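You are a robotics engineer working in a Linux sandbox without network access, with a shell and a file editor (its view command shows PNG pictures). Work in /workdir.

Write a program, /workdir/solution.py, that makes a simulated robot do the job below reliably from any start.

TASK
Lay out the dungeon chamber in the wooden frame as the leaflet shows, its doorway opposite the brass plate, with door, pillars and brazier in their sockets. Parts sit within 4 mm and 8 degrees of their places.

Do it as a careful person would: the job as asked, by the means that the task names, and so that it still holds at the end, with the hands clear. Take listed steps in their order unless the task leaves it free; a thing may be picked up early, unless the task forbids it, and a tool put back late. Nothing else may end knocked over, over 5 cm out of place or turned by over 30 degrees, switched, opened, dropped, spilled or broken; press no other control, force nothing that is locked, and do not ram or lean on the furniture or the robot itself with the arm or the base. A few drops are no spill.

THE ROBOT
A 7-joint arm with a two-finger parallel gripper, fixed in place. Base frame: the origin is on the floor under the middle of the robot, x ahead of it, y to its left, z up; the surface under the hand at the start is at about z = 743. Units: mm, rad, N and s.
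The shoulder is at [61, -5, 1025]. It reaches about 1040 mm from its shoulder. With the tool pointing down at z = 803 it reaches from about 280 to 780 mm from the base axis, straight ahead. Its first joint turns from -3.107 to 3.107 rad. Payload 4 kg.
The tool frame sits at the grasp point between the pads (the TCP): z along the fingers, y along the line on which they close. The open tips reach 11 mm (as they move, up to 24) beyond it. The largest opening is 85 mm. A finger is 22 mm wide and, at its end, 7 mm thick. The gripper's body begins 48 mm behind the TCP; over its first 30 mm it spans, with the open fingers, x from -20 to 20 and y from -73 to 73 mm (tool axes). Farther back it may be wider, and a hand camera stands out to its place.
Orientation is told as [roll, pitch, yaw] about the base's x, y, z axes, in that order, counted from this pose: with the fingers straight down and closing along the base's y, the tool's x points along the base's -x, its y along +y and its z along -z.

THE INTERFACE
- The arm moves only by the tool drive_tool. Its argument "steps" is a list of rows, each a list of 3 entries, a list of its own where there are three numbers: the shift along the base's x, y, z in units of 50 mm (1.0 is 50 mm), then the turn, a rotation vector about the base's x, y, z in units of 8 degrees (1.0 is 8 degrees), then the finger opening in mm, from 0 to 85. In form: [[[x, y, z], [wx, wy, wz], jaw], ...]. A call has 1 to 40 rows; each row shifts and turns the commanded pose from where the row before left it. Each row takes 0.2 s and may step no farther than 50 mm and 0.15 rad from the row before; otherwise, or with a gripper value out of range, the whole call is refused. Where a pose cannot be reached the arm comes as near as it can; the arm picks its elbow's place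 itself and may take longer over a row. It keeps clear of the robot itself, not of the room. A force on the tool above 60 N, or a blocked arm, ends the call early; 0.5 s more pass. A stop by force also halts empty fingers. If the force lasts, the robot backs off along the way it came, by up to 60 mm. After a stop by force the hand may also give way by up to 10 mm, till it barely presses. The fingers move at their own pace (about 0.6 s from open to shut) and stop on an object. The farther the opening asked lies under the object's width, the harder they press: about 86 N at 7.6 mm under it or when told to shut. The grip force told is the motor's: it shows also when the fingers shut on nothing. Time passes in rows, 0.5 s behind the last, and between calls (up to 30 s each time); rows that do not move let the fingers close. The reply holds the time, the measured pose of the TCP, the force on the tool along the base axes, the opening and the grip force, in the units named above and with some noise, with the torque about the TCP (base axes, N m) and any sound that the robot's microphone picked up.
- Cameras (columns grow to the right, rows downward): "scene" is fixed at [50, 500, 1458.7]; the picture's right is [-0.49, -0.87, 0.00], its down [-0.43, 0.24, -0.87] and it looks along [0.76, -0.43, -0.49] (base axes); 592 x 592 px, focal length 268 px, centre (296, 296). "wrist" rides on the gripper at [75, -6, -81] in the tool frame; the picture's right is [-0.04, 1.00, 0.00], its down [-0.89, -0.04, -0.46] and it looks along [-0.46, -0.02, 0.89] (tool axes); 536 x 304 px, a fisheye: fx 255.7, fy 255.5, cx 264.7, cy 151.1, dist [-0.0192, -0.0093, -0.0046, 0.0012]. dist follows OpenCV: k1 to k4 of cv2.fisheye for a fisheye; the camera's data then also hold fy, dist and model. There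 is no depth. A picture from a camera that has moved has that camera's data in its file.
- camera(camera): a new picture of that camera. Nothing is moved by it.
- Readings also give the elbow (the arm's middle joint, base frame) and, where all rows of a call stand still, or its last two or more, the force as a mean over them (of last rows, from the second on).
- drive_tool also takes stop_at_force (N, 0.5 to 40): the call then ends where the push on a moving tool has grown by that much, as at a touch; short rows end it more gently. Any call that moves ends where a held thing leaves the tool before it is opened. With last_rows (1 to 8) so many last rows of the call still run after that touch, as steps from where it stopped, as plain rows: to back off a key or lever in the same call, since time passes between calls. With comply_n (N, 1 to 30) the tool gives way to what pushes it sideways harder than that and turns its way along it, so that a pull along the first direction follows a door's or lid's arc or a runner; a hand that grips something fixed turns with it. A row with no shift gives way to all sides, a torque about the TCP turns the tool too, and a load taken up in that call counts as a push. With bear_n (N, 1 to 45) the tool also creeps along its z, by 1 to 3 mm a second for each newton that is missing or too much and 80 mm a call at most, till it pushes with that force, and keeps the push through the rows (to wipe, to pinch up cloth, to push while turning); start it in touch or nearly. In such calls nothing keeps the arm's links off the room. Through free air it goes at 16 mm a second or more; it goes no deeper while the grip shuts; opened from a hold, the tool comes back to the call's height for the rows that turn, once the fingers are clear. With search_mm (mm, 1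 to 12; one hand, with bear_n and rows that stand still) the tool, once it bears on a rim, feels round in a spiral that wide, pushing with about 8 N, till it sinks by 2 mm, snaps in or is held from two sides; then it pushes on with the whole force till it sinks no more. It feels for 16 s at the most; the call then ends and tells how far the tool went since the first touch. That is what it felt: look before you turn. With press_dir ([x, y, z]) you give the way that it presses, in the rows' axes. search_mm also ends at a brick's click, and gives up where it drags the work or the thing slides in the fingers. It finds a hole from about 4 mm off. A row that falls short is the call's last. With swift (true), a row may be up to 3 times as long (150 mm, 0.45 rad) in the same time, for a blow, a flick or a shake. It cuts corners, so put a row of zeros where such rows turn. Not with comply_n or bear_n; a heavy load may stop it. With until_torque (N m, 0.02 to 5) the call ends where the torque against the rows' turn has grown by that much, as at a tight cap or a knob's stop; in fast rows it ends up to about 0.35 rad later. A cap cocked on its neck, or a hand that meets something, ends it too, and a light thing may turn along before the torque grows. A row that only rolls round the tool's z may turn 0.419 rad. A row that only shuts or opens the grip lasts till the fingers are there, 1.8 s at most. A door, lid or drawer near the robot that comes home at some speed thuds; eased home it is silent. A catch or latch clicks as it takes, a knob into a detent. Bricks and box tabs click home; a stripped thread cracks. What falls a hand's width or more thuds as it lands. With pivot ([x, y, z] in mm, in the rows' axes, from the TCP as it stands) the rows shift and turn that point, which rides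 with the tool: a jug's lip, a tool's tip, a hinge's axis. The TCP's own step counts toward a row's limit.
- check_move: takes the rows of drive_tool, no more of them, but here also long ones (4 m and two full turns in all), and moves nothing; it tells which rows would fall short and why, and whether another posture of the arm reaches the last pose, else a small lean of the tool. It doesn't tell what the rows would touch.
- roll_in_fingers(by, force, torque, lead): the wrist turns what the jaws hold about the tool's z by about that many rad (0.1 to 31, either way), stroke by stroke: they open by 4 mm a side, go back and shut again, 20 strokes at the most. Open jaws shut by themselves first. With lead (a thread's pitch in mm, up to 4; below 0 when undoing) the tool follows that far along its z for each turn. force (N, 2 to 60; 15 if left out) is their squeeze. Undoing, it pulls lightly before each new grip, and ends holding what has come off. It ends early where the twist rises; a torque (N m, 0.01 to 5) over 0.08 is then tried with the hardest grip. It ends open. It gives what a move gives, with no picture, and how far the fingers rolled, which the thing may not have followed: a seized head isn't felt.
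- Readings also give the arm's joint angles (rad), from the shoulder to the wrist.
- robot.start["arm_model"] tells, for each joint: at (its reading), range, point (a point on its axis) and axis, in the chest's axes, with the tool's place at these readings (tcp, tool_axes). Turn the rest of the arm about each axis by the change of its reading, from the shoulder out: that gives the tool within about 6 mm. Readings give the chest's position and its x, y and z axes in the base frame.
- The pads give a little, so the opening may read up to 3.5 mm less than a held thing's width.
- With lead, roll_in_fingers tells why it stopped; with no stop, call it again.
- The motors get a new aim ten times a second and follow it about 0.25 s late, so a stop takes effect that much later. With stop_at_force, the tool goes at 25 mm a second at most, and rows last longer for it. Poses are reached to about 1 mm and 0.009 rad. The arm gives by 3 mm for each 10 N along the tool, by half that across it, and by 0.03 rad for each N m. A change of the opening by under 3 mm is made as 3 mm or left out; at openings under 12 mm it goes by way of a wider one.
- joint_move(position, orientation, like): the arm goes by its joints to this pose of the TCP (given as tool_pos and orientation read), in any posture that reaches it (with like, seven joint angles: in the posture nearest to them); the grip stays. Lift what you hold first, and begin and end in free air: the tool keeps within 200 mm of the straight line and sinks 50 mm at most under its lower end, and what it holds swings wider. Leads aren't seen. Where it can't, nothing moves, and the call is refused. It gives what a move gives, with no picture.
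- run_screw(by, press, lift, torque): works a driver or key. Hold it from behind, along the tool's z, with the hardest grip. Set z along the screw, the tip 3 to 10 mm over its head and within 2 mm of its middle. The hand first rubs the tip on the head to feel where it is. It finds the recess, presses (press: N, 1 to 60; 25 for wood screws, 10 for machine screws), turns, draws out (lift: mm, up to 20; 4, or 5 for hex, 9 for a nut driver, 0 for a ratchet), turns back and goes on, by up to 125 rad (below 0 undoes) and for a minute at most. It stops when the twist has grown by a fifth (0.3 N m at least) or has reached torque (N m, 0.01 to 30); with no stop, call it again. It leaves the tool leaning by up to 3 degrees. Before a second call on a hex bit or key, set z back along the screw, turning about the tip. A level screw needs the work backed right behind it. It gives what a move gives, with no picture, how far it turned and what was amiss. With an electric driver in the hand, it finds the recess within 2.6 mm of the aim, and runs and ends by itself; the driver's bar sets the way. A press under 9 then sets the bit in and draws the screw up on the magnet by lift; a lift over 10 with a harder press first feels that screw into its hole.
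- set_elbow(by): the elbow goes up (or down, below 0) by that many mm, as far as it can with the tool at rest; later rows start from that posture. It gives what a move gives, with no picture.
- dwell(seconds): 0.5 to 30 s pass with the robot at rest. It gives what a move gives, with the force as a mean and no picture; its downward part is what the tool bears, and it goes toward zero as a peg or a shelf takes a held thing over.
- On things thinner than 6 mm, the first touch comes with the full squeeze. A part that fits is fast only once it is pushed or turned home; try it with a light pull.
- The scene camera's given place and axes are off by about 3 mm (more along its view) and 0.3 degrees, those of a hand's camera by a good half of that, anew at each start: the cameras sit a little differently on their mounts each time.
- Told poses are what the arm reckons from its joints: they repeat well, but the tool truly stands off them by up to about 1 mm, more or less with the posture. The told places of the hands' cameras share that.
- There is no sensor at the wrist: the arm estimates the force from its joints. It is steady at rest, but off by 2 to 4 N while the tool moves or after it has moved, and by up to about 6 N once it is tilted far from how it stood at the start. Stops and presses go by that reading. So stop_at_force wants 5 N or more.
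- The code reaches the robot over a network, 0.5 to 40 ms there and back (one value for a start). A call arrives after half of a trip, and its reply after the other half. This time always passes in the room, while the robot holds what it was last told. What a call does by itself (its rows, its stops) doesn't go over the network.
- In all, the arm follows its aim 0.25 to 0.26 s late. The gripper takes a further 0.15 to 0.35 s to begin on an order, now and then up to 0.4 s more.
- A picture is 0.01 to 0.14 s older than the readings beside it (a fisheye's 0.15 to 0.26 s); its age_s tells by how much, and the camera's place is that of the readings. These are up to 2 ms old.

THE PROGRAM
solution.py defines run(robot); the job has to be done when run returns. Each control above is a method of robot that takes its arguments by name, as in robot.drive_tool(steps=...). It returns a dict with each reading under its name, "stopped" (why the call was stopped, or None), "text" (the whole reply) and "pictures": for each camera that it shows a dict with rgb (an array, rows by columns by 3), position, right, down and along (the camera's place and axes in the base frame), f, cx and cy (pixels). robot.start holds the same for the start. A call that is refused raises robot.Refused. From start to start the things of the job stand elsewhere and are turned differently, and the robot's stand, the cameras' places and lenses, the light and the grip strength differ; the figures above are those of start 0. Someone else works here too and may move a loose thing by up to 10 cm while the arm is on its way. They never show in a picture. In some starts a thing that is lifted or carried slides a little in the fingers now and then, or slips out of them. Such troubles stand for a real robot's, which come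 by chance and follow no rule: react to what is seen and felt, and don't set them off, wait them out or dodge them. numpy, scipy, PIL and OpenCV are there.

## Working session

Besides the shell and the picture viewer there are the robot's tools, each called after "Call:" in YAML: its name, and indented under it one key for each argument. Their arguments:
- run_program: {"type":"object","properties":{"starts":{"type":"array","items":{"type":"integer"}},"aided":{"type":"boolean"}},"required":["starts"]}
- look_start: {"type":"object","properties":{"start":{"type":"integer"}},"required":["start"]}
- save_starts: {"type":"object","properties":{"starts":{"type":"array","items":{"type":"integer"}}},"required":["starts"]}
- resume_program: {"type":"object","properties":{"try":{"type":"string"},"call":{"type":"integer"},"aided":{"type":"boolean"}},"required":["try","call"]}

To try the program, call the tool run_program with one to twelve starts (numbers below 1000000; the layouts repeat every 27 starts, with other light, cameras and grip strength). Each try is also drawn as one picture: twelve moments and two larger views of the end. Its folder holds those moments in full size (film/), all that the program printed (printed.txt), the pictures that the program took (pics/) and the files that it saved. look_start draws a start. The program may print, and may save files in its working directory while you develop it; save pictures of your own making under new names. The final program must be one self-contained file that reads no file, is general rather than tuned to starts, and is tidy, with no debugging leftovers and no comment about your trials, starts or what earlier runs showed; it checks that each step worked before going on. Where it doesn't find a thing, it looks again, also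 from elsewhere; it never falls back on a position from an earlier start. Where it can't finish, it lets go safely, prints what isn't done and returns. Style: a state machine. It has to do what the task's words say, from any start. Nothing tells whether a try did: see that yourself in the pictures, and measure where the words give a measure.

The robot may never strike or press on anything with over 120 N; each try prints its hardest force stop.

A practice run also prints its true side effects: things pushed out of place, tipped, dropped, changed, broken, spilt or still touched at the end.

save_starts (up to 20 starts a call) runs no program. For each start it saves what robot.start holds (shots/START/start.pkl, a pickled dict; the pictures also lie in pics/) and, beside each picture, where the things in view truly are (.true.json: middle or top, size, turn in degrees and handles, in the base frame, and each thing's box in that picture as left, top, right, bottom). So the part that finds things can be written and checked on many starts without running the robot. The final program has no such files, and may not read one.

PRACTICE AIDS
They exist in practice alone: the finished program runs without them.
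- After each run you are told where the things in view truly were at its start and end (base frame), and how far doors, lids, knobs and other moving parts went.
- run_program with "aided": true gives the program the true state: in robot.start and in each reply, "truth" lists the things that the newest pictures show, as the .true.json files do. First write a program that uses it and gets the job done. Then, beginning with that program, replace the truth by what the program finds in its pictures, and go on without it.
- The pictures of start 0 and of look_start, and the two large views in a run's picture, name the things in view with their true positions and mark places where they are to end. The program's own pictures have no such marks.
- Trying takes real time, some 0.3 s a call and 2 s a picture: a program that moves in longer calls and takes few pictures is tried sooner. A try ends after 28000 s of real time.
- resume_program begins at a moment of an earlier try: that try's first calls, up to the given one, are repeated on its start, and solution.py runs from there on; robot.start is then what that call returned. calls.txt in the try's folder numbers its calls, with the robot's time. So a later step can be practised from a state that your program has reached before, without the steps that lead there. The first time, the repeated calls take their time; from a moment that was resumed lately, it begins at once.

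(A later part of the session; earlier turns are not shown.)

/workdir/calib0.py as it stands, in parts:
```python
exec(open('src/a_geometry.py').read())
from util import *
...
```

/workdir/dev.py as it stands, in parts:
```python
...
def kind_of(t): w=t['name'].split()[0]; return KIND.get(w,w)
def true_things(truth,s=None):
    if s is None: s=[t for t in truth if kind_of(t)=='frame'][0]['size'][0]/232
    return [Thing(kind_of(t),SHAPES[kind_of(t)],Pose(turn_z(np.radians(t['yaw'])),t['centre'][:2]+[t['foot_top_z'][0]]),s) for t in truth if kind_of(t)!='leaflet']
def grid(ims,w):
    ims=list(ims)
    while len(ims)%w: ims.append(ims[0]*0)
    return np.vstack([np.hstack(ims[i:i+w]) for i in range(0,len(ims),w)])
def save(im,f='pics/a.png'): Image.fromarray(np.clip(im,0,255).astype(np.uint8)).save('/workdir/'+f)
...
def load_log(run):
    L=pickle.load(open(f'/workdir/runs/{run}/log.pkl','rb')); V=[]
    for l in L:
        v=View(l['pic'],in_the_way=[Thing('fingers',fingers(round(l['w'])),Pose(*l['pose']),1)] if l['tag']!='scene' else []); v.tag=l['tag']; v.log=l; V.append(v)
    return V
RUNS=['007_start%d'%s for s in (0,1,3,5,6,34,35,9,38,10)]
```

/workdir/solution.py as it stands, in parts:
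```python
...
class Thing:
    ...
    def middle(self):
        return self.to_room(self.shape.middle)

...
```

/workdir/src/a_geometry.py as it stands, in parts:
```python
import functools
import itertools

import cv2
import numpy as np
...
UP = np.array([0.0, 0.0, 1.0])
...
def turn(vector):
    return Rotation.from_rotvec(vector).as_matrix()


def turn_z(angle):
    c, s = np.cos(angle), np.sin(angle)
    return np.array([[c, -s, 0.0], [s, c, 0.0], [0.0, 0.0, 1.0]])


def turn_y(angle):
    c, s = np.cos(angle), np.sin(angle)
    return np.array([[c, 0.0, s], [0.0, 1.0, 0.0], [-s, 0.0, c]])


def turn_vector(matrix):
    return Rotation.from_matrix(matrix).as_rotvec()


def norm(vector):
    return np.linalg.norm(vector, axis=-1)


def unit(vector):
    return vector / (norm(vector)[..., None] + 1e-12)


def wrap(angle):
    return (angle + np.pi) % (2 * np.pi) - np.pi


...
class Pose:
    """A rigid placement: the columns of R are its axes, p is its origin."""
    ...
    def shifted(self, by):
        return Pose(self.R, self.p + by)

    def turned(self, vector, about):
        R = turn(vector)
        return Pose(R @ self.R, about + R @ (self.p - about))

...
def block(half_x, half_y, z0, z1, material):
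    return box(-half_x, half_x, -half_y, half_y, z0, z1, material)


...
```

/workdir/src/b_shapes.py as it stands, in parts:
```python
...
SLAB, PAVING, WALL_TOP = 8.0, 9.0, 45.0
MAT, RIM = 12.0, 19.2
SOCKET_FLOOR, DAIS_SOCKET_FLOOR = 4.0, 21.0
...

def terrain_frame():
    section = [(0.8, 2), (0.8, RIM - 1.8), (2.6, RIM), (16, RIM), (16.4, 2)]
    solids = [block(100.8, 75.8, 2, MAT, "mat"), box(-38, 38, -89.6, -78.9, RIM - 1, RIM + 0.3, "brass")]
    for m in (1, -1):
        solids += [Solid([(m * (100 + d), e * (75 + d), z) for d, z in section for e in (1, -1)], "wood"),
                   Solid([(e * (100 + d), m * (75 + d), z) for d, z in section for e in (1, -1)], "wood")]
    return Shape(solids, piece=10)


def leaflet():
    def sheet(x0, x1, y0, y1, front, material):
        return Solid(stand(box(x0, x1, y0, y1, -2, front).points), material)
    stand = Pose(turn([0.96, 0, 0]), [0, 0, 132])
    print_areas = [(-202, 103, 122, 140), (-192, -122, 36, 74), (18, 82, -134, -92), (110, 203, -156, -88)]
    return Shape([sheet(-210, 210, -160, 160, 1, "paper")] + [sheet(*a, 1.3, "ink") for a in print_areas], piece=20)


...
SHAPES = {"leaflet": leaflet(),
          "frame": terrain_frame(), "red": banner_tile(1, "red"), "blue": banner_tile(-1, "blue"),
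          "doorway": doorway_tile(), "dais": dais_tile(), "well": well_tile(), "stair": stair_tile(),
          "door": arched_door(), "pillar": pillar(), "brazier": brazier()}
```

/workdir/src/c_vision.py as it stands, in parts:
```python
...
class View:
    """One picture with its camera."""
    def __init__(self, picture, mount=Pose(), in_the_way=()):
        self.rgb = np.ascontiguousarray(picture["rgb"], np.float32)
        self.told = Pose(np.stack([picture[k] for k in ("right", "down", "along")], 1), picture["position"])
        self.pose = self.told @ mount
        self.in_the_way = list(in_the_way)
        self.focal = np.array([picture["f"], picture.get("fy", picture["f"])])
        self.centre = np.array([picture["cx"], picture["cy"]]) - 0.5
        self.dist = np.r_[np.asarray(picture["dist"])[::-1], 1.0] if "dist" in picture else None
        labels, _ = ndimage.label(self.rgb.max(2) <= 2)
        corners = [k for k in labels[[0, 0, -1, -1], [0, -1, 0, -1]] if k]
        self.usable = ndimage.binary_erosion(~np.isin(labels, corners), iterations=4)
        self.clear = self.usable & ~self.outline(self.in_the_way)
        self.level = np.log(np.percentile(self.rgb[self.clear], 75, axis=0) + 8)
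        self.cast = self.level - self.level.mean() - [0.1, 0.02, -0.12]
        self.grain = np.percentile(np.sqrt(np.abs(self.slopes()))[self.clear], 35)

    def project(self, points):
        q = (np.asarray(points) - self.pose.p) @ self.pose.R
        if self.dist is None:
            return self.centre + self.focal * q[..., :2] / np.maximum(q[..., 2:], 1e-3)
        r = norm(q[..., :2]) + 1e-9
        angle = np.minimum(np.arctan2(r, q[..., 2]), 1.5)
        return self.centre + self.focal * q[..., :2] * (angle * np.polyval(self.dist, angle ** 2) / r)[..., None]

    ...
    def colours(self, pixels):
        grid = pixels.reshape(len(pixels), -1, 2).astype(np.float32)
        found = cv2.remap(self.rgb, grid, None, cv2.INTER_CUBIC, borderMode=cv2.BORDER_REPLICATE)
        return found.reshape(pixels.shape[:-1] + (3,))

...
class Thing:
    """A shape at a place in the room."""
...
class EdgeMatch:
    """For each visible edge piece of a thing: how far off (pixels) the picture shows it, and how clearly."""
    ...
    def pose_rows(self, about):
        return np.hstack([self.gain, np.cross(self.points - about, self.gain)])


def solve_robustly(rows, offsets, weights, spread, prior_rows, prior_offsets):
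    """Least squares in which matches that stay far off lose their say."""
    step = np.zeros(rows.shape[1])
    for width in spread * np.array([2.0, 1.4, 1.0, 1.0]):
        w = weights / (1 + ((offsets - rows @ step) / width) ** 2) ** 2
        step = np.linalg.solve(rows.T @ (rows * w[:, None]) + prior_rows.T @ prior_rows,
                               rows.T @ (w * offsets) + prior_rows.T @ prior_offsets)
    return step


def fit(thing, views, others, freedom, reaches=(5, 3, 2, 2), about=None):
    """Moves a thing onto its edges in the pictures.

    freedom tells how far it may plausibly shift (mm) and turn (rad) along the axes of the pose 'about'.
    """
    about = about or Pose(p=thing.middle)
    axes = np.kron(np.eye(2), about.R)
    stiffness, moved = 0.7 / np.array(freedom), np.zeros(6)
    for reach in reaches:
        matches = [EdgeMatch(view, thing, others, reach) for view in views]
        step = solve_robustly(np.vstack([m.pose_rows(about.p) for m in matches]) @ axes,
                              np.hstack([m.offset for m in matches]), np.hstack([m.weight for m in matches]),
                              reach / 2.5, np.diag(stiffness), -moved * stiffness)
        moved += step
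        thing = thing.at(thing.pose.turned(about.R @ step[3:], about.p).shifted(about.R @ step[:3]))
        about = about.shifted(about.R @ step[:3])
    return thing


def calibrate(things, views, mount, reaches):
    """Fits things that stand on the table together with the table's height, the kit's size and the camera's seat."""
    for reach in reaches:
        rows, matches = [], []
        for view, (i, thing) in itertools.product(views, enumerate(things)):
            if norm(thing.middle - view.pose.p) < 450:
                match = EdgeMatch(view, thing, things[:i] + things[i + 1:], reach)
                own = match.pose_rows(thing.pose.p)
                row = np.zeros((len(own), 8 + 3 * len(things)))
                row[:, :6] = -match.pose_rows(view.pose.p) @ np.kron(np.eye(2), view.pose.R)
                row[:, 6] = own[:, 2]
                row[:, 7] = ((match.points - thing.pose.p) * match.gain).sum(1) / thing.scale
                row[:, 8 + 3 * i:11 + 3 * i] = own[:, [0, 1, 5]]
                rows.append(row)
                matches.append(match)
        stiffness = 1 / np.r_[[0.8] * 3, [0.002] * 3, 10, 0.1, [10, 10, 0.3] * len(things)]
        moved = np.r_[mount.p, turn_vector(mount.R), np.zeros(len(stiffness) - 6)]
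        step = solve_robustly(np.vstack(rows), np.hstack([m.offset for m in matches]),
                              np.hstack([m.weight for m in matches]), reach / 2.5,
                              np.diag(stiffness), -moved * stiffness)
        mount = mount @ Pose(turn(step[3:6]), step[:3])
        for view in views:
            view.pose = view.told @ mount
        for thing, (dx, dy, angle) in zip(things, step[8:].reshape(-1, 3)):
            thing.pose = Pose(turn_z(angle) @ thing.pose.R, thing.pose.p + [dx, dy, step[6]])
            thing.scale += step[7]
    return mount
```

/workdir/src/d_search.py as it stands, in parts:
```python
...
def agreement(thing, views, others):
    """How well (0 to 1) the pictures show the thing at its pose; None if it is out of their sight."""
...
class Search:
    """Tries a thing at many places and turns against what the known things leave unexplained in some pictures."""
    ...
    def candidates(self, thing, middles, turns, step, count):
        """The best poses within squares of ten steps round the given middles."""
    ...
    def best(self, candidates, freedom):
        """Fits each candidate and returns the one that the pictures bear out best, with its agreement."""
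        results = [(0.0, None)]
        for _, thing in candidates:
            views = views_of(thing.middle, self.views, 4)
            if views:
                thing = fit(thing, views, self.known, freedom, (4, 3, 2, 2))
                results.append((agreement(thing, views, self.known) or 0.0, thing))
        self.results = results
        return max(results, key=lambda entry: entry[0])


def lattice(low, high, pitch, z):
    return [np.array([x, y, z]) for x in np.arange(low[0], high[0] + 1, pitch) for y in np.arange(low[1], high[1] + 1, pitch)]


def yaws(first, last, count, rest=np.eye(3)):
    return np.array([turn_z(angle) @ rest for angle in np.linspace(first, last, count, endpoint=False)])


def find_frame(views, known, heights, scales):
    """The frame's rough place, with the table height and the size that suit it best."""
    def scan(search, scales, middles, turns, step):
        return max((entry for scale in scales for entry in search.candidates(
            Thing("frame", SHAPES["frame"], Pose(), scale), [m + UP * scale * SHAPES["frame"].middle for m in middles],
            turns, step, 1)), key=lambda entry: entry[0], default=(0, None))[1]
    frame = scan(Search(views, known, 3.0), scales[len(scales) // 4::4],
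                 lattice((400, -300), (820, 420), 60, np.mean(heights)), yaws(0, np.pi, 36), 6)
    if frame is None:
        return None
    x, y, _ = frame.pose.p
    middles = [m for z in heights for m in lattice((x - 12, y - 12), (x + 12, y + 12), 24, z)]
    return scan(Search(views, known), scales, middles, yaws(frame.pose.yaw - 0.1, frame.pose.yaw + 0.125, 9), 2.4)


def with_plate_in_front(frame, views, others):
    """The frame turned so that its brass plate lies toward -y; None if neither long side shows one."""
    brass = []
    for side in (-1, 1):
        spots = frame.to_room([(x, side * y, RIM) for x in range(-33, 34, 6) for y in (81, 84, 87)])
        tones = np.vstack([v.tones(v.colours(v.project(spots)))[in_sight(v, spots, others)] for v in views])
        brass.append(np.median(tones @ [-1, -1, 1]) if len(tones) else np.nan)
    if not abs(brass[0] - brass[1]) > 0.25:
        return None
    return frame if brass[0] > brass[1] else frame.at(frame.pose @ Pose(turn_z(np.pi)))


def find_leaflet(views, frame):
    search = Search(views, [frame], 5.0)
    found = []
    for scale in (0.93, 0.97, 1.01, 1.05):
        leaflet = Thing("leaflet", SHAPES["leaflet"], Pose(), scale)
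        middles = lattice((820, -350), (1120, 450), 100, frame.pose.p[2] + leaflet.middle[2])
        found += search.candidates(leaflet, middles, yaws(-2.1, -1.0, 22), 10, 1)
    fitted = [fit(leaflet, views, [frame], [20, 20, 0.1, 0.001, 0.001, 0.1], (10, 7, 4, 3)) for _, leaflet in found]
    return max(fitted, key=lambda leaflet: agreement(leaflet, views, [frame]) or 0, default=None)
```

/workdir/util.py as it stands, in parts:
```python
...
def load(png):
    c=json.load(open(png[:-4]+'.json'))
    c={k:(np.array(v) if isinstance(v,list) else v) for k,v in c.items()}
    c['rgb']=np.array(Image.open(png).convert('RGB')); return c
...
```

```bash
cd /workdir && sed -n '/^def run/,$p' solution.py; cat det.py fr.py; tail -n 40 solution.py | head -5; cat shots/0/pics/*wrist*.true.json | head -c 1500; ls shots/0 shots/0/pics
```

```text
def run(robot):
  a=Arm(robot); T=robot.start['truth']; z0=T[0]['foot_top_z'][0]; log=[]
  cam=a.pose.inverse()@View(robot.start['pictures']['wrist']).told
  def snap(tag,r=None,c='wrist'):
    r=r or robot.camera(camera='wrist')
    log.append(dict(tag=tag,pic=r['pictures'][c],pose=(a.pose.R,a.pose.p),w=a.width,truth=r['truth'])); return r
  try:
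    snap('start',robot.start); snap('scene',robot.start,'scene')
    spots=[(450,400),(450,60),(450,-280),(670,-330),(690,-80),(690,200),(670,450)]
    if a.pose.p[1]<60: spots=[(x,120-y) for x,y in spots]
    for x,y in spots:
        R=hand_axes(np.arctan2(y,x-60),0.42)
        if not a.move(Pose(R,np.array([x,y,743+330])-R@cam.p)): print(a.reply['text'])
        r=snap('survey')
        L=[t for t in r['truth'] if t['name']=='leaflet']
        if L: leaf=L[0]
    f=np.array(T[0]['centre'])
    a.move(Pose(hand_axes(0,1.0),[leaf['centre'][0]-190,leaf['centre'][1],z0+270])); snap('leaf')
    for h,l in ((2.1,0.1),(-2.1,0.1),(0,0)):
        R=hand_axes(h,l)
        if not a.move(Pose(R,f-R@(cam.p+cam.R@[0,-30,240]))): print(a.reply['text'])
        snap('frame')
    for t in sorted([t for t in T[1:] if t['name']!='leaflet'],key=lambda t:t['centre'][1]):
        c=t['centre']
        for l in np.arange(0,.7,.1):
            g=Pose(hand_axes(np.arctan2(c[1],c[0]-60)+(c[0]%3-1)*.7,l),[c[0],c[1],z0+100])
            if a.reaches(g): break
        if not a.move(g): a.move(g)
        snap(t['name'])
  finally:
    pickle.dump(log,open('log.pkl','wb'))
from dev import *
SYM=dict(dais=2,door=2,pillar=4,brazier=4)
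FLAT=[10,10,.5,.003,.003,.3]
def err(t,T):
    g=min([g for g in T if g.kind==t.kind],key=lambda g:norm(g.pose.p-t.pose.p)); n=SYM.get(t.kind,1)
    return norm((g.pose.p-t.pose.p)[:2]),abs(np.degrees(wrap((g.pose.yaw-t.pose.yaw)*n)/n))
for run in RUNS:
    t0=time.time(); V=load_log(run); T=true_things(V[0].log['truth'])
    W=[v for v in V if v.tag in('start','survey')]
    f=find_frame(W,[],np.arange(731,756,6),np.arange(.91,1.1,.02)); calibrate([f],W,Pose(),(4,3,2)); f=with_plate_in_front(f,W,[])
    o='%s %.1f frame %.1f %.1f'%(run[9:],time.time()-t0,*err(f,T))
    W+=[v for v in V if v.tag=='frame']
    for v in W: v.pose=v.told
    m=calibrate([f],W,Pose(),(5,3,2,2))
    c=np.mean([np.log(v.colours(v.project(f.to_room([[x,y,MAT] for x in (-60,0,60) for y in (-40,0,40)])))+8).mean(0) for v in W[-3:]],0)
    for v in W: v.cast=c-c.mean()
    o+=' -> %.1f q%.2f dz%.1f s%.3f'%(err(f,T)[0],agreement(f,W,[]),f.pose.p[2]-T[0].pose.p[2],f.scale/T[0].scale)
    lt=[t for v in V for t in v.log['truth'] if t['name']=='leaflet']
    if lt:
        LV=[v for v in V if v.tag in('scene','leaf')]; l=find_leaflet(LV,f); sc=100*agreement(l,LV,[f]); o+=' leaf %.0f %s %.0f'%(sc,(l.middle-lt[0]['centre']).round()[:2],np.degrees(l.pose.yaw)-lt[0]['yaw'])
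    K=[f]+([l] if lt else [])
    for k in 'red blue well dais stair doorway brazier door pillar pillar'.split():
        S=Search(W,K); t=Thing(k,SHAPES[k],Pose(),f.scale); n=SYM.get(k,1)
        M=[p for p in lattice((330,-520),(900,640),25,f.pose.p[2]+t.middle[2])]; M=sorted(M,key=lambda p:-S.busy(p))[:130]
        q,t=S.best(S.candidates(t,M,yaws(0,2*np.pi/n,48//n),2.5,6),FLAT); K.append(t)
        q2=max([r[0] for r in S.results[1:] if err(r[1],T)[0]>4 or err(r[1],T)[1]>10]+[0])
        rank=int(np.argmin([np.abs(p-t.middle).max() for p in M]))
        o+='\n  '*(k in('red','doorway'))+' %s %.2f/%.2f #%d e%.1f,%.1f'%(k[:5],q,q2,rank,*err(t,T))
    print(o,round(time.time()-t0),flush=True)
from dev import *
ims=[]
for run in RUNS:
    V=load_log(run); T=true_things(V[0].log['truth']); W=[v for v in V if v.tag in('start','survey')]
    f=find_frame(W,[],np.arange(731,756,6),np.arange(.91,1.1,.02)); p=lambda:(*(f.pose.p-T[0].pose.p).round(1),round(f.scale/T[0].scale,3),np.degrees(wrap(f.pose.yaw-T[0].pose.yaw)).round(1))
    a=p(); calibrate([f],W,Pose(),(4,3,2)); print(run,*a,'|',*p())
    if run[9:] in('1','5','34','9'): ims+=[overlay(v,[f]) for v in views_of(f.middle,W,2)]
save(grid(ims,4))
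        return norm(self.pose.p - poses[-1].p) < 6

    def move(self, goal, pace=40.0, **options):
        return self.follow(self.path(self.pose, self.heading, goal, pace)[0], **options)

{"time_s": 0.0, "things": [{"name": "terrain frame", "centre": [615.0, 48.0, 752.0], "size": [217.0, 170.0, 18.0], "yaw": -89.0, "tilt": 0, "foot_top_z": [743.0, 761.0], "box": [312, 117, 421, 202]}, {"name": "red banner tile", "centre": [476.0, 278.0, 764.0], "size": [46.0, 93.0, 42.0], "yaw": -157.0, "tilt": 0, "foot_top_z": [743.0, 785.0], "box": [445, 77, 488, 125]}, {"name": "blue banner tile", "centre": [551.0, -228.0, 764.0], "size": [46.0, 93.0, 42.0], "yaw": -98.0, "tilt": 0, "foot_top_z": [743.0, 785.0], "box": [208, 110, 239, 169]}, {"name": "doorway tile", "centre": [701.0, -165.0, 764.0], "size": [93.0, 46.0, 42.0], "yaw": -77.0, "tilt": 0, "foot_top_z": [743.0, 785.0], "box": [238, 186, 288, 224]}, {"name": "dais tile", "centre": [606.0, 390.0, 755.0], "size": [93.0, 46.0, 24.0], "yaw": -28.0, "tilt": 0, "foot_top_z": [743.0, 767.0], "box": [466, 131, 492, 170]}, {"name": "well tile", "centre": [588.0, -133.0, 764.0], "size": [93.0, 46.0, 42.0], "yaw": -33.0, "tilt": 0, "foot_top_z": [743.0, 785.0], "box": [254, 126, 303, 177]}, {"name": "stair tile", "centre": [747.0, 290.0, 764.0], "size": [93.0, 46.0, 42.0], "yaw": -8.0, "tilt": 0, "foot_top_z": [743.0, 785.0], "box": [424, 184, 452, 226]}, {"name": "arched door", "centre": [671.0, -271.0, 770.0], "size": [41.0, 14.0, 54.0], "yaw": 22.0, "tilt": 0, "foot_top_z": [743.0, 797.0], "box": [201, 180, 219, 209]}, {"name": "stone pillar", "centre": [699.0, -327.0, 769.0], "size": [17.0, 17.0, 52.0], "yaw": -82.0, "tshots/0:
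pics
start.pkl

shots/0/pics:
000_scene.json
000_scene.png
000_scene.true.json
000_wrist.json
000_wrist.png
000_wrist.true.json
```

View /workdir/start0/pics/000_scene.png

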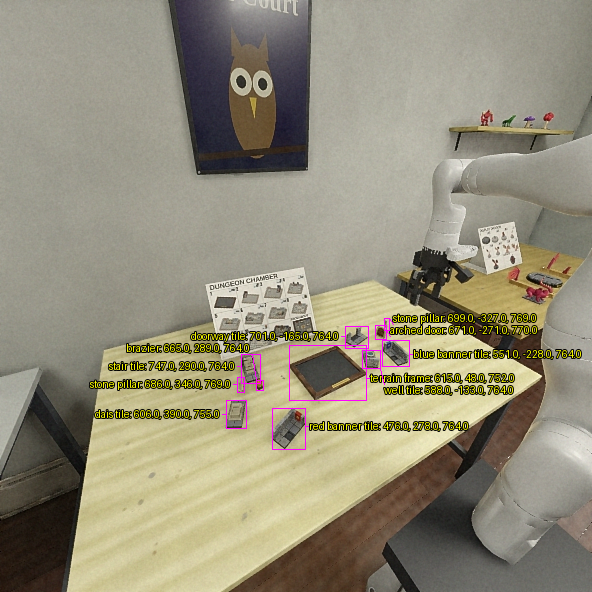

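```bash
cd /workdir && ls -t pics | head -30; cat leaf.py | head -30; python3 -c "
import pickle
s=pickle.load(open('shots/0/start.pkl','rb')); print(s['arm_model']); print(s['text'][:1500])"
```

```text
a.png
b.png
c.png
m.png
from dev import *
ims=[]
for s in (0,1,3,5,6,34,35,9,38):
    L=pickle.load(open(f'runs/007_start{s}/log.pkl','rb')); l=[l for l in L if l['tag']=='leaf'][0]; t=[t for t in l['truth'] if t['name']=='leaflet'][0]; print(s,t['size'],t['foot_top_z'],L[0]['truth'][0]['size'][0],round(np.arctan2(t['size'][1],t['size'][2]),3))
    v=View(l['pic']); tl=.61
    P=Pose(turn_z(np.radians(t['yaw']))@turn([np.pi/2-tl,0,0]),t['centre']); k=t['size'][0]/420
    U,V=np.meshgrid(np.arange(-230,230,.9),np.arange(175,-175,-.9))
    ims.append(v.colours(v.project(P(np.stack([U,V,U*0],-1)*k))))
save(grid(ims,3))
L=pickle.load(open(f'runs/007_start6/log.pkl','rb')); save(grid([l['pic']['rgb'] for l in L if l['tag']!='scene'][1:22:2][:9],3),'pics/b.png')
{'at': [0.15307, 0.24243, 0.66724, 1.48632, -0.15045, 1.46398, -2.62567], 'range': [[-3.05433, 3.05433], [-2.19911, 2.19911], [-3.05433, 3.05433], [0.03491, 2.53073], [-3.05433, 3.05433], [-2.04204, 2.04204], [-3.05433, 3.05433]], 'point': [[60.0, 0.0, -128.4], [60.8, -5.3, 0.0], [111.7, -3.9, 204.2], [164.6, 9.3, 407.5], [347.9, -87.4, 384.5], [439.7, -139.1, 373.3], [439.9, -139.0, 205.8]], 'axis': [[0.0, 0.0, 1.0], [-0.1525, 0.9883, 0.0], [-0.2372, -0.0366, -0.9708], [0.4739, 0.868, -0.1485], [-0.865, 0.4904, 0.1059], [0.4932, 0.8699, 0.0006], [-0.0009, -0.0001, 1.0]], 'slides': [False, False, False, False, False, False, False], 'tcp': [440.0, -139.0, 63.8], 'tool_axes': [[-1.0, -0.0001, -0.0009], [-0.0001, 1.0, 0.0001], [0.0009, 0.0001, -1.0]]}
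clock: 0.0
tool_pos: [440.1, -138.8, 1088.5]
orientation: [0.0, -0.002, 0.0]
force: [0.0, 0.0, 0.0]
moment: [0.0, 0.0, 0.0]
width: 85.3
grip_force: 0.2
joint angles: [0.154, 0.243, 0.667, 1.487, -0.15, 1.464, -2.625]
elbow: [164.9, 8.8, 1432.1]
chest position: [-0.1, -0.1, 1024.8]
chest axes: [[1.0, 0.0, 0.0], [0.0, 1.0, 0.0], [0.0, 0.0, 1.0]]
```

```bash
cd /workdir && cat > leaf2.py <<'E'
from dev import *
ims=[]
for s in (6,):
    L=pickle.load(open(f'runs/007_start{s}/log.pkl','rb')); l=[l for l in L if l['tag']=='leaf'][0]; t=[t for t in l['truth'] if t['name']=='leaflet'][0]
    v=View(l['pic']); tl=.61
    P=Pose(turn_z(np.radians(t['yaw']))@turn([np.pi/2-tl,0,0]),t['centre']); k=t['size'][0]/420
    U,V=np.meshgrid(np.arange(-230,230,.5),np.arange(175,-175,-.5))
    ims.append(v.colours(v.project(P(np.stack([U,V,U*0],-1)*k))))
save(grid(ims,1))
E
python3 leaf2.py; cat shots/0/pics/000_scene.true.json | python3 -c "
import json,sys
d=json.load(sys.stdin)
for t in d['things']: print(t)
print({k:v for k,v in d.items() if k!='things'})"
```

```text
{'name': 'terrain frame', 'centre': [615.0, 48.0, 752.0], 'size': [217.0, 170.0, 18.0], 'yaw': -89.0, 'tilt': 0, 'foot_top_z': [743.0, 761.0], 'box': [289, 345, 366, 400]}
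{'name': 'red banner tile', 'centre': [476.0, 278.0, 764.0], 'size': [46.0, 93.0, 42.0], 'yaw': -157.0, 'tilt': 0, 'foot_top_z': [743.0, 785.0], 'box': [272, 408, 305, 449]}
{'name': 'blue banner tile', 'centre': [551.0, -228.0, 764.0], 'size': [46.0, 93.0, 42.0], 'yaw': -98.0, 'tilt': 0, 'foot_top_z': [743.0, 785.0], 'box': [382, 340, 409, 366]}
{'name': 'doorway tile', 'centre': [701.0, -165.0, 764.0], 'size': [93.0, 46.0, 42.0], 'yaw': -77.0, 'tilt': 0, 'foot_top_z': [743.0, 785.0], 'box': [345, 326, 368, 348]}
{'name': 'dais tile', 'centre': [606.0, 390.0, 755.0], 'size': [93.0, 46.0, 24.0], 'yaw': -28.0, 'tilt': 0, 'foot_top_z': [743.0, 767.0], 'box': [226, 400, 246, 428]}
{'name': 'well tile', 'centre': [588.0, -133.0, 764.0], 'size': [93.0, 46.0, 42.0], 'yaw': -33.0, 'tilt': 0, 'foot_top_z': [743.0, 785.0], 'box': [362, 350, 380, 368]}
{'name': 'stair tile', 'centre': [747.0, 290.0, 764.0], 'size': [93.0, 46.0, 42.0], 'yaw': -8.0, 'tilt': 0, 'foot_top_z': [743.0, 785.0], 'box': [241, 354, 260, 383]}
{'name': 'arched door', 'centre': [671.0, -271.0, 770.0], 'size': [41.0, 14.0, 54.0], 'yaw': 22.0, 'tilt': 0, 'foot_top_z': [743.0, 797.0], 'box': [375, 325, 386, 339]}
{'name': 'stone pillar', 'centre': [699.0, -327.0, 769.0], 'size': [17.0, 17.0, 52.0], 'yaw': -82.0, 'tilt': 0, 'foot_top_z': [743.0, 795.0], 'box': [384, 318, 389, 330]}
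{'name': 'stone pillar', 'centre': [686.0, 346.0, 769.0], 'size': [17.0, 17.0, 52.0], 'yaw': -110.0, 'tilt': 0, 'foot_top_z': [743.0, 795.0], 'box': [237, 377, 244, 392]}
{'name': 'brazier', 'centre': [665.0, 289.0, 764.0], 'size': [21.0, 21.0, 42.0], 'yaw': -83.0, 'tilt': 0, 'foot_top_z': [743.0, 785.0], 'box': [256, 380, 263, 390]}
{'time_s': 0.0}
```

View /workdir/pics/a.png

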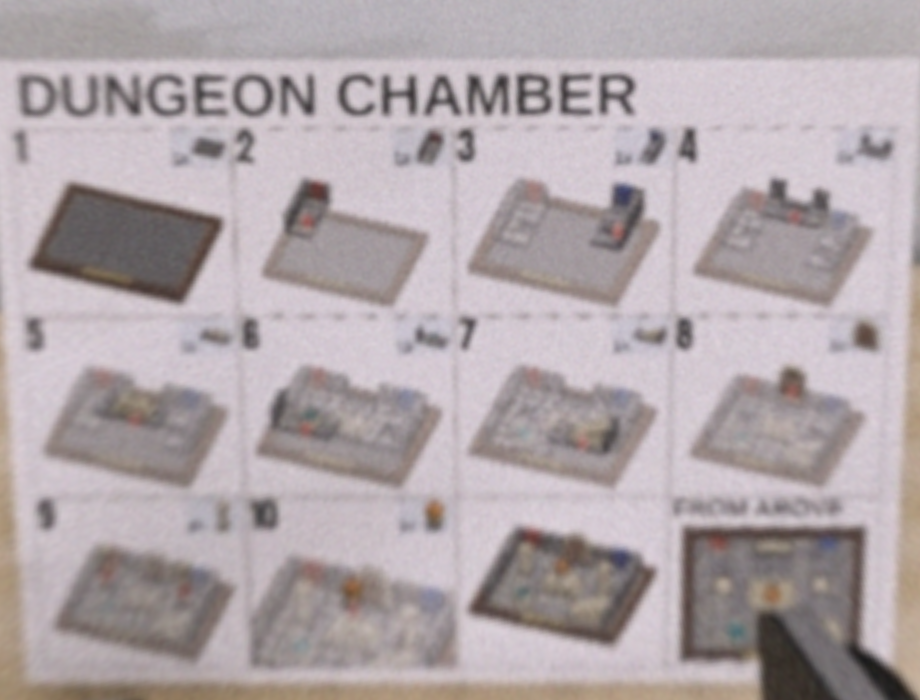

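```bash
cd /workdir && df -h . | tail -1; ls runs/007_start0 runs/007_start0/pics | head -20; du -sh runs; cat mot.py; head -12 runs/007_start0/calls.txt | cut -c1-250
```

```text
/dev/vda        252G  2.1G   80G   3% /
runs/007_start0:
calls.txt
film
film.png
log.pkl
pics
printed.txt
solution.py

runs/007_start0/pics:
000_scene.json
000_scene.png
000_wrist.json
000_wrist.png
003_wrist.json
003_wrist.png
005_wrist.json
005_wrist.png
007_wrist.json
007_wrist.png
370M	runs
import numpy as np, pickle
from scipy.spatial.transform import Rotation as Rot
R0=np.diag([-1.,1,-1])
def Rof(o): return Rot.from_euler('xyz',o).as_matrix()@R0
def oof(R): return Rot.from_matrix(R@R0.T).as_euler('xyz').tolist()
def Rp(psi,pitch): return Rof([0,pitch,psi-np.pi])
SH=np.array([61,0,1025.])
class M:
    def __init__(s,robot):
        s.r=robot; s.last=robot.start
        s.p=np.array(robot.start['tool_pos']); s.R=Rof(robot.start['orientation']); s.jaw=85
        w=robot.start['pictures']['wrist']
        s.cp=s.R.T@(np.array(w['position'])-s.p); s.cR=s.R.T@np.stack([w['right'],w['down'],w['along']],1)
        s.psi=np.pi*np.sign(robot.start['joint angles'][6]); s.pitch=0; s.log=[]
    def rows(s,p,psi,pitch,step=45):
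        d=np.array(p)-s.p
        n=int(max(1,np.ceil(np.linalg.norm(d)/step),np.ceil(np.hypot(psi-s.psi,pitch-s.pitch)/0.11)))
        rows=[];R=s.R
        for i in range(1,n+1):
            Rn=Rp(s.psi+(psi-s.psi)*i/n,s.pitch+(pitch-s.pitch)*i/n)
            rows.append([(d/n/50).tolist(),(np.degrees(Rot.from_matrix(Rn@R.T).as_rotvec())/8).tolist(),s.jaw]);R=Rn
        return rows
    def ok(s,p,psi,pitch):
        w=np.array(p)-Rp(psi,pitch)[:,2]*309.5
        return 280<np.linalg.norm(w-SH)<722
    def go(s,p,psi,pitch=0,step=45,**k):
        rows=s.rows(p,psi,pitch,step)
        for i in range(0,len(rows),40):
            s.last=s.r.drive_tool(steps=rows[i:i+40],**k)
        s.p=np.array(p,float); s.R=Rp(psi,pitch); s.psi=psi; s.pitch=pitch
        if s.last['stopped'] or np.linalg.norm(s.p-s.last['tool_pos'])>5:
            print('SHORT',s.p,s.last['text']); s.sync()
        return s.last
    def sync(s):
        s.p=np.array(s.last['tool_pos']); s.R=Rof(s.last['orientation']); o=s.last['orientation']
        s.pitch=o[1]; s.psi+=(o[2]+np.pi-s.psi+np.pi)%(2*np.pi)-np.pi
    def aim(s,target,psi,pitch,dist,up=0.15):
        d=s.cR@np.array([0,-np.sin(up),np.cos(up)])
        return np.array(target)-Rp(psi,pitch)@(d*dist+s.cp)
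    def snap(s,tag):
        a=s.last
        b=s.r.dwell(seconds=0.5)
        r=s.r.camera(camera='wrist')
        s.log.append(dict(tag=tag,pic=r['pictures']['wrist'],cmd=(s.p.copy(),s.R.copy()),a={k:v for k,v in a.items() if k!='pictures'},b=b,truth=r.get('truth')))
        return r
1 5.0 s drive_tool
2 5.0 s camera
3 7.3 s drive_tool
4 7.3 s camera
5 9.8 s drive_tool
6 9.8 s camera
7 11.6 s drive_tool
8 11.6 s camera
9 13.5 s drive_tool
10 13.6 s camera
11 15.5 s drive_tool
12 15.5 s camera
```

```bash
cd /workdir && python3 - <<'E'
import re
s=open('src/d_search.py').read()
a=s.index('def find_frame'); b=s.index('def with_plate_in_front')
s=s[:a]+'''def frame_candidates(search, scales, origins, turns, step):
    """For each size the pose that suits the frame best, the most likely first."""
    frames = [Thing("frame", SHAPES["frame"], Pose(), scale) for scale in scales]
    found = [entry for frame in frames for entry in search.candidates(frame, origins + frame.middle, turns, step, 1)]
    return [frame for _, frame in sorted(found, key=lambda entry: -entry[0])]


def spot_frame(views, table, scales):
    """The frame's rough place, or None."""
    origins = lattice((400, -300), (820, 420), 60, table)
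    return next(iter(frame_candidates(Search(views, [], 3.0), scales, origins, yaws(0, np.pi, 36), 6)), None)


def measure_frame(rough, views):
    """The frame's agreement, its exact place and size, and the camera's seat, from views all round it."""
    origins = np.vstack([lattice(rough.pose.p - 12, rough.pose.p + 12, 24, rough.pose.p[2] + dz) for dz in range(-18, 19, 6)])
    turns = yaws(rough.pose.yaw - 0.1, rough.pose.yaw + 0.125, 9)
    results = [(0.0, None, Pose())]
    for frame in frame_candidates(Search(views, [], 1.5), np.arange(0.88, 1.13, 0.02), origins, turns, 2.4)[:5]:
        mount = calibrate(frame, views, 10, (5, 4, 3, 2, 2))
        results.append((agreement(frame, views, []) or 0.0, frame, mount))
    return max(results, key=lambda entry: entry[0])


'''+s[b:]
s=s.replace('''    return [np.array([x, y, z]) for x in np.arange(low[0], high[0] + 1, pitch) for y in np.arange(low[1], high[1] + 1, pitch)]''','''    xs, ys = (np.arange(low[i], high[i] + 1, pitch) for i in (0, 1))
    return np.array([(x, y, z) for x in xs for y in ys])''').replace("        self.results = results\n","")
open('src/d_search.py','w').write(s)
s=open('src/c_vision.py').read()
a=s.index('def calibrate')
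s=s[:a]+'''def calibrate(frame, views, height_freedom, reaches):
    """Fits the frame's place and size together with the camera's seat on its mount, which it returns."""
    stiffness = 1 / np.r_[[0.8] * 3, [0.002] * 3, 10, 10, height_freedom, 0.3, 0.1]
    moved, mount = np.zeros(len(stiffness)), Pose()
    for view in views:
        view.seat(mount)
    for reach in reaches:
        matches = [EdgeMatch(view, frame, [], reach) for view in views]
        rows = [np.c_[-m.pose_rows(view.pose.p) @ np.kron(np.eye(2), view.pose.R),
                      m.pose_rows(frame.pose.p)[:, [0, 1, 2, 5]],
                      ((m.points - frame.pose.p) * m.gain).sum(1) / frame.scale] for view, m in zip(views, matches)]
        step = solve_robustly(np.vstack(rows), matches, reach, stiffness, moved)
        moved += step
        mount = Pose(turn(moved[3:6]), moved[:3])
        frame.pose = Pose(turn_z(step[9]) @ frame.pose.R, frame.pose.p + step[6:9])
        frame.scale += step[10]
        for view in views:
            view.seat(mount)
    return mount
'''
a=s.index('def solve_robustly'); b=s.index('def fit(')
s=s[:a]+'''def solve_robustly(rows, matches, reach, stiffness, moved):
    """One least-squares step, held back by springs, in which matches that stay far off lose their say."""
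    offsets, weights = np.hstack([m.offset for m in matches]), np.hstack([m.weight for m in matches])
    step = np.zeros(len(moved))
    for width in reach * np.array([0.8, 0.56, 0.4, 0.4]):
        w = weights / (1 + ((offsets - rows @ step) / width) ** 2) ** 2
        step = np.linalg.solve(rows.T @ (rows * w[:, None]) + np.diag(stiffness ** 2),
                               rows.T @ (w * offsets) - stiffness ** 2 * moved)
    return step


'''+s[b:]
s=s.replace('''        step = solve_robustly(np.vstack([m.pose_rows(about.p) for m in matches]) @ axes,
                              np.hstack([m.offset for m in matches]), np.hstack([m.weight for m in matches]),
                              reach / 2.5, np.diag(stiffness), -moved * stiffness)
''','''        step = solve_robustly(np.vstack([m.pose_rows(about.p) for m in matches]) @ axes, matches, reach, stiffness, moved)
''')
s=s.replace("        self.pose = self.told @ mount\n","        self.seat(mount)\n").replace('''    def project(self, points):''','''    def seat(self, mount):
        """Corrects the camera's told place by how it really sits on its mount."""
        self.pose = self.told @ mount

    def project(self, points):''')
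open('src/c_vision.py','w').write(s)
E
cat > fr.py <<'E'
from dev import *
for run in RUNS:
    t0=time.time()
    V=load_log(run); T=true_things(V[0].log['truth']); W=[v for v in V if v.tag in('start','survey')]; F=[v for v in V if v.tag=='frame']
    p=lambda f:(*(f.pose.p-T[0].pose.p).round(1),round(f.scale/T[0].scale,3),np.degrees(wrap(f.pose.yaw-T[0].pose.yaw)).round(1))
    r=spot_frame(W,743,(.95,1.03)); q,f,m=measure_frame(r,F); 
    for v in F: v.seat(m)
    f=with_plate_in_front(f,F,[]); print(run,*p(r),'|',*p(f),'q%.2f'%q,m.p.round(1),round(time.time()-t0))
E
python3 fr.py
```

```text
007_start0 -2.0 -3.0 0.0 1.016 179.0 | -0.1 0.1 1.7 0.996 -0.7 q0.62 [ 0.5 -0.7 -0.1] 4
007_start1 8.0 12.0 8.0 0.896 -180.0 | -0.5 0.6 1.1 0.986 -0.8 q0.62 [2.1 0.3 0.3] 4
007_start3 0.0 0.0 2.0 1.034 -180.0 | -1.0 -1.0 -10.3 1.052 -0.6 q0.62 [ 0.2 -2.3 -0.6] 4
007_start5 -3.0 -1.0 11.0 0.983 -180.0 | -0.1 -1.3 -5.8 1.02 0.3 q0.69 [ 1.4 -0.4 -0.1] 4
007_start6 1.0 -3.0 2.0 0.967 176.0 | -1.1 -1.5 -8.1 1.034 -0.5 q0.59 [ 1.5 -1.5 -0.3] 4
007_start34 3.0 2.0 0.0 0.971 179.0 | 0.3 -1.0 6.5 0.971 0.1 q0.63 [0.1 0.1 0. ] 4
007_start35 -6.0 -2.0 3.0 0.979 179.0 | 0.2 -0.7 -14.4 1.042 -0.1 q0.68 [ 0.3 -0.8 -0.2] 4
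007_start9 -6.0 2.0 -1.0 1.011 -178.0 | 0.5 0.4 2.6 0.992 0.4 q0.59 [ 0.2 -0.5 -0.1] 4
007_start38 -7.0 -7.0 2.0 0.954 -178.0 | -1.3 -1.2 -4.9 1.007 0.4 q0.56 [-1.3 -1.8 -0.6] 4
007_start10 -5.0 -4.0 1.0 0.967 -177.0 | -0.1 -0.2 0.4 0.989 0.2 q0.64 [ 0.3 -1.1 -0.1] 4
```

```bash
cd /workdir && python3 - <<'E'
s=open('src/b_shapes.py').read()
s=s.replace("MAT, RIM = 12.0, 19.2","FRAME_BOARD, RIM = 12.0, 7.2")
s=s.replace("section = [(0.8, 2), (0.8, RIM - 1.8), (2.6, RIM), (16, RIM), (16.4, 2)]","foot = 2 - FRAME_BOARD\n    section = [(0.8, foot), (0.8, RIM - 1.8), (2.6, RIM), (16, RIM), (16.4, foot)]")
s=s.replace('block(100.8, 75.8, 2, MAT, "mat")','block(100.8, 75.8, foot, 0, "mat")')
s=s.replace('def terrain_frame():\n','def terrain_frame():\n    """Its origin lies in the middle of the mat."""\n')
open('src/b_shapes.py','w').write(s)
s=open('src/d_search.py').read()
a=s.index('def measure_frame'); b=s.index('def with_plate_in_front')
s=s[:a]+'''def measure_frame(rough, views, height_doubt):
    """The frame's agreement, its exact place and size, and the camera's seat, from views all round it."""
    heights = rough.pose.p[2] + np.arange(-height_doubt, height_doubt + 1, 6)
    origins = np.vstack([lattice(rough.pose.p - 12, rough.pose.p + 12, 24, z) for z in heights])
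    turns = yaws(rough.pose.yaw - 0.1, rough.pose.yaw + 0.125, 9)
    results = [(0.0, None, Pose())]
    for frame in frame_candidates(Search(views, [], 1.5), np.arange(0.88, 1.13, 0.02), origins, turns, 2.4)[:5]:
        mount = calibrate(frame, views, height_doubt + 0.01, (5, 4, 3, 2, 2))
        results.append((agreement(frame, views, []) or 0.0, frame, mount))
    return max(results, key=lambda entry: entry[0])


'''+s[b:]
s=s.replace("def find_leaflet(views, frame):","def find_leaflet(views, frame, table):").replace("frame.pose.p[2] + leaflet.middle[2]","table + leaflet.middle[2]")
open('src/d_search.py','w').write(s)
s=open('dev.py').read()
s=s.replace("[t['foot_top_z'][0]])","[t['foot_top_z'][0]+FRAME_BOARD*s*(kind_of(t)=='frame')])")
open('dev.py','w').write(s)
s=open('src/a_geometry.py').read()
s=s.replace("import itertools\n","import itertools\nfrom collections import Counter, namedtuple\n")
open('src/a_geometry.py','w').write(s)
E
cat > src/e_arm.py <<'E'


# ---------------------------------------------------------------- the arm

TOOL_DOWN = np.diag([-1.0, 1.0, -1.0])
CAMERA_OUTWARD = np.diag([1.0, -1.0, -1.0])
LOWEST_JOINTS = np.array([-2.0, 0.1, -1.0, 0.2, -1.6, 0.25, -2.9])
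HIGHEST_JOINTS = np.array([2.0, 2.1, 1.0, 2.45, 1.6, 2.0, 2.9])


def hand_axes(heading, lean=0.0):
    """Tool axes with the camera on the side of the heading; with a lean above 0 the fingers point that way too."""
    return turn_z(heading) @ turn_y(-lean) @ CAMERA_OUTWARD


def heading_and_tilt(axes):
    """Splits tool axes into a turn about the vertical and a tilt that follows it."""
    R = axes @ CAMERA_OUTWARD
    heading = np.arctan2(R[1, 0] - R[0, 1], R[0, 0] + R[1, 1])
    return heading, turn_vector(R @ turn_z(-heading))


class Arm:
    """Moves the tool and keeps the last readings."""

    def __init__(self, robot):
        self.robot = robot
        start = robot.start
        model = start["arm_model"]
        chest = Pose(np.array(start["chest axes"]).T, start["chest position"])
        joints = chest(model["point"])
        self.shoulder = np.r_[joints[0, :2], joints[1, 2]]
        self.upper_arm, self.forearm = norm(joints[3] - joints[1]), norm(joints[5] - joints[3])
        self.span = self.upper_arm + self.forearm - 12
        self.hand_length = norm(chest(model["tcp"]) - joints[5])
        self.jaw = min(85.0, start["width"])
        self._note(start)

    def _note(self, reply):
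        self.pose = Pose(Rotation.from_euler("xyz", reply["orientation"]).as_matrix() @ TOOL_DOWN, reply["tool_pos"])
        self.joints = np.array(reply["joint angles"])
        self.width = reply["width"]
        self.force = np.array(reply["force"])
        self.stopped = bool(reply.get("stopped"))

    def wrist(self, pose):
        return pose.p - pose.R[:, 2] * self.hand_length - self.shoulder

    def bearing(self, pose):
        x, y, _ = self.wrist(pose)
        return np.arctan2(y, x)

    def posture(self, pose):
        """The joint angles for a pose within the arm's span, with the elbow up."""
        wrist, a, b = self.wrist(pose), self.upper_arm, self.forearm
        elbow = np.arccos(np.clip((wrist @ wrist - a * a - b * b) / (2 * a * b), -1, 1))
        shoulder = np.arctan2(norm(wrist[:2]), wrist[2]) - np.arctan2(b * np.sin(elbow), a + b * np.cos(elbow))
        R = (turn_z(self.bearing(pose)) @ turn_y(shoulder + elbow)).T @ pose.R
        return np.array([-self.bearing(pose), shoulder, 0, elbow, -np.arctan2(R[1, 2], R[0, 2]),
                         np.arccos(np.clip(R[2, 2], -1, 1)), np.arctan2(R[2, 1], R[2, 0])])

    def reaches(self, pose):
        if norm(self.wrist(pose)) > self.span:
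            return False
        joints = self.posture(pose)
        return bool(np.all((LOWEST_JOINTS < joints) & (joints < HIGHEST_JOINTS)))

    def eased(self, pose):
        """The pose, with the hand leaning outward as far as the arm's length requires."""
        for _ in range(10):
            wrist = self.wrist(pose)
            if norm(wrist) <= self.span:
                break
            lean = (norm(wrist) - self.span + 1) / self.hand_length
            pose = pose.turned(lean * unit(np.cross(wrist, UP)), pose.p)
        return pose

    def line(self, goal):
        """Poses on the straight way to the goal, turning the way that the last joint allows."""
        (heading, tilt), (goal_heading, goal_tilt) = heading_and_tilt(self.pose.R), heading_and_tilt(goal.R)
        roughly = self.bearing(self.pose) + self.joints[6] + self.joints[4] * np.cos(self.joints[5])
        heading = roughly + wrap(heading - roughly)
        swing = wrap(goal_heading - heading)
        if abs(swing) > 0.2 or norm(goal.p[:2] - self.pose.p[:2]) > 60:
            swing = self.bearing(goal) + wrap(goal_heading - self.bearing(goal)) - heading
        count = int(max(norm(goal.p - self.pose.p) / 40, (abs(swing) + norm(goal_tilt - tilt)) / 0.13)) + 1
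        return [Pose(turn(tilt + (goal_tilt - tilt) * t) @ hand_axes(heading + swing * t),
                     self.pose.p + (goal.p - self.pose.p) * t) for t in np.arange(1, count + 1) / count]

    def follow(self, poses, pace=45.0, **options):
        """Drives through the poses; tells whether the last one was reached."""
        poses = [self.eased(pose) for pose in poses]
        rows = []
        for a, b in zip([self.pose] + poses, poses + poses[-1:]):
            shift, swing = b.p - a.p, turn_vector(b.R @ a.R.T)
            count = int(max(norm(shift) / pace, norm(swing) / 0.145)) + 1
            rows += count * [[(shift / count / 50).tolist(), (np.degrees(swing) / count / 8).tolist(), self.jaw]]
        for first in range(0, len(rows), 40):
            self._note(self.robot.drive_tool(steps=rows[first:first + 40], **options))
            if self.stopped:
                return False
        return norm(self.pose.p - poses[-1].p) < 6 and norm(turn_vector(self.pose.R @ poses[-1].R.T)) < 0.05

    def move(self, goal, **options):
        return self.follow(self.line(goal), **options)

    def settle(self, goal, **options):
        """Moves to the goal and corrects what is left of the error."""
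        for _ in range(4):
            if not self.move(goal, **options):
                return False
            if norm(self.pose.p - goal.p) < 0.4 and norm(turn_vector(self.pose.R @ goal.R.T)) < 0.005:
                break
        return True

    def set_jaw(self, opening):
        self.jaw = float(np.clip(opening, 0, 85))
        self._note(self.robot.drive_tool(steps=3 * [[[0, 0, 0], [0, 0, 0], self.jaw]]))

    def raise_elbow(self):
        if abs(self.joints[2]) > 0.35:
            self._note(self.robot.set_elbow(by=150))
E
cat > /tmp/run1.py <<'E'

def run(robot):
    a=Arm(robot); np.set_printoptions(precision=2,suppress=True,linewidth=200)
    print(a.joints,a.posture(a.pose))
    for x,y,l in [(560,-280,.1),(560,60,.1),(560,400,.1),(670,450,.42),(690,200,.42),(690,-80,.42),(670,-330,.42)]:
        R=hand_axes(np.arctan2(y,x-60),l); g=Pose(R,np.array([x,y,743+330])-R@[75,0,-81])
        ok=a.move(g); print(ok,a.joints,a.posture(g))
        if abs(a.joints[2])>.35:
            r=robot.set_elbow(by=150); a._note(r); print('  elbow',a.joints,a.pose.p-g.p,r['clock'],r['text'][:200])
    for h in (1.5,-2):
      g=Pose(hand_axes(h),[640,50,850]); a.move(g); print(a.joints,a.posture(g))
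      for dz in (0,0,0,-10,0,0,-3,0,0,-6,0):
        g=g.shifted([0,0,dz]); p=a.pose.p; a.move(g,**(dict(stop_at_force=8) if dz else {})); print(dz,a.pose.p-g.p,1000*turn_vector(a.pose.R@g.R.T),a.force)
    for j in (30,20,60): a.set_jaw(j); print(a.width,a.pose.p-g.p)
E
cat src/*.py /tmp/run1.py > solution.py
```

```text
(no output)
```

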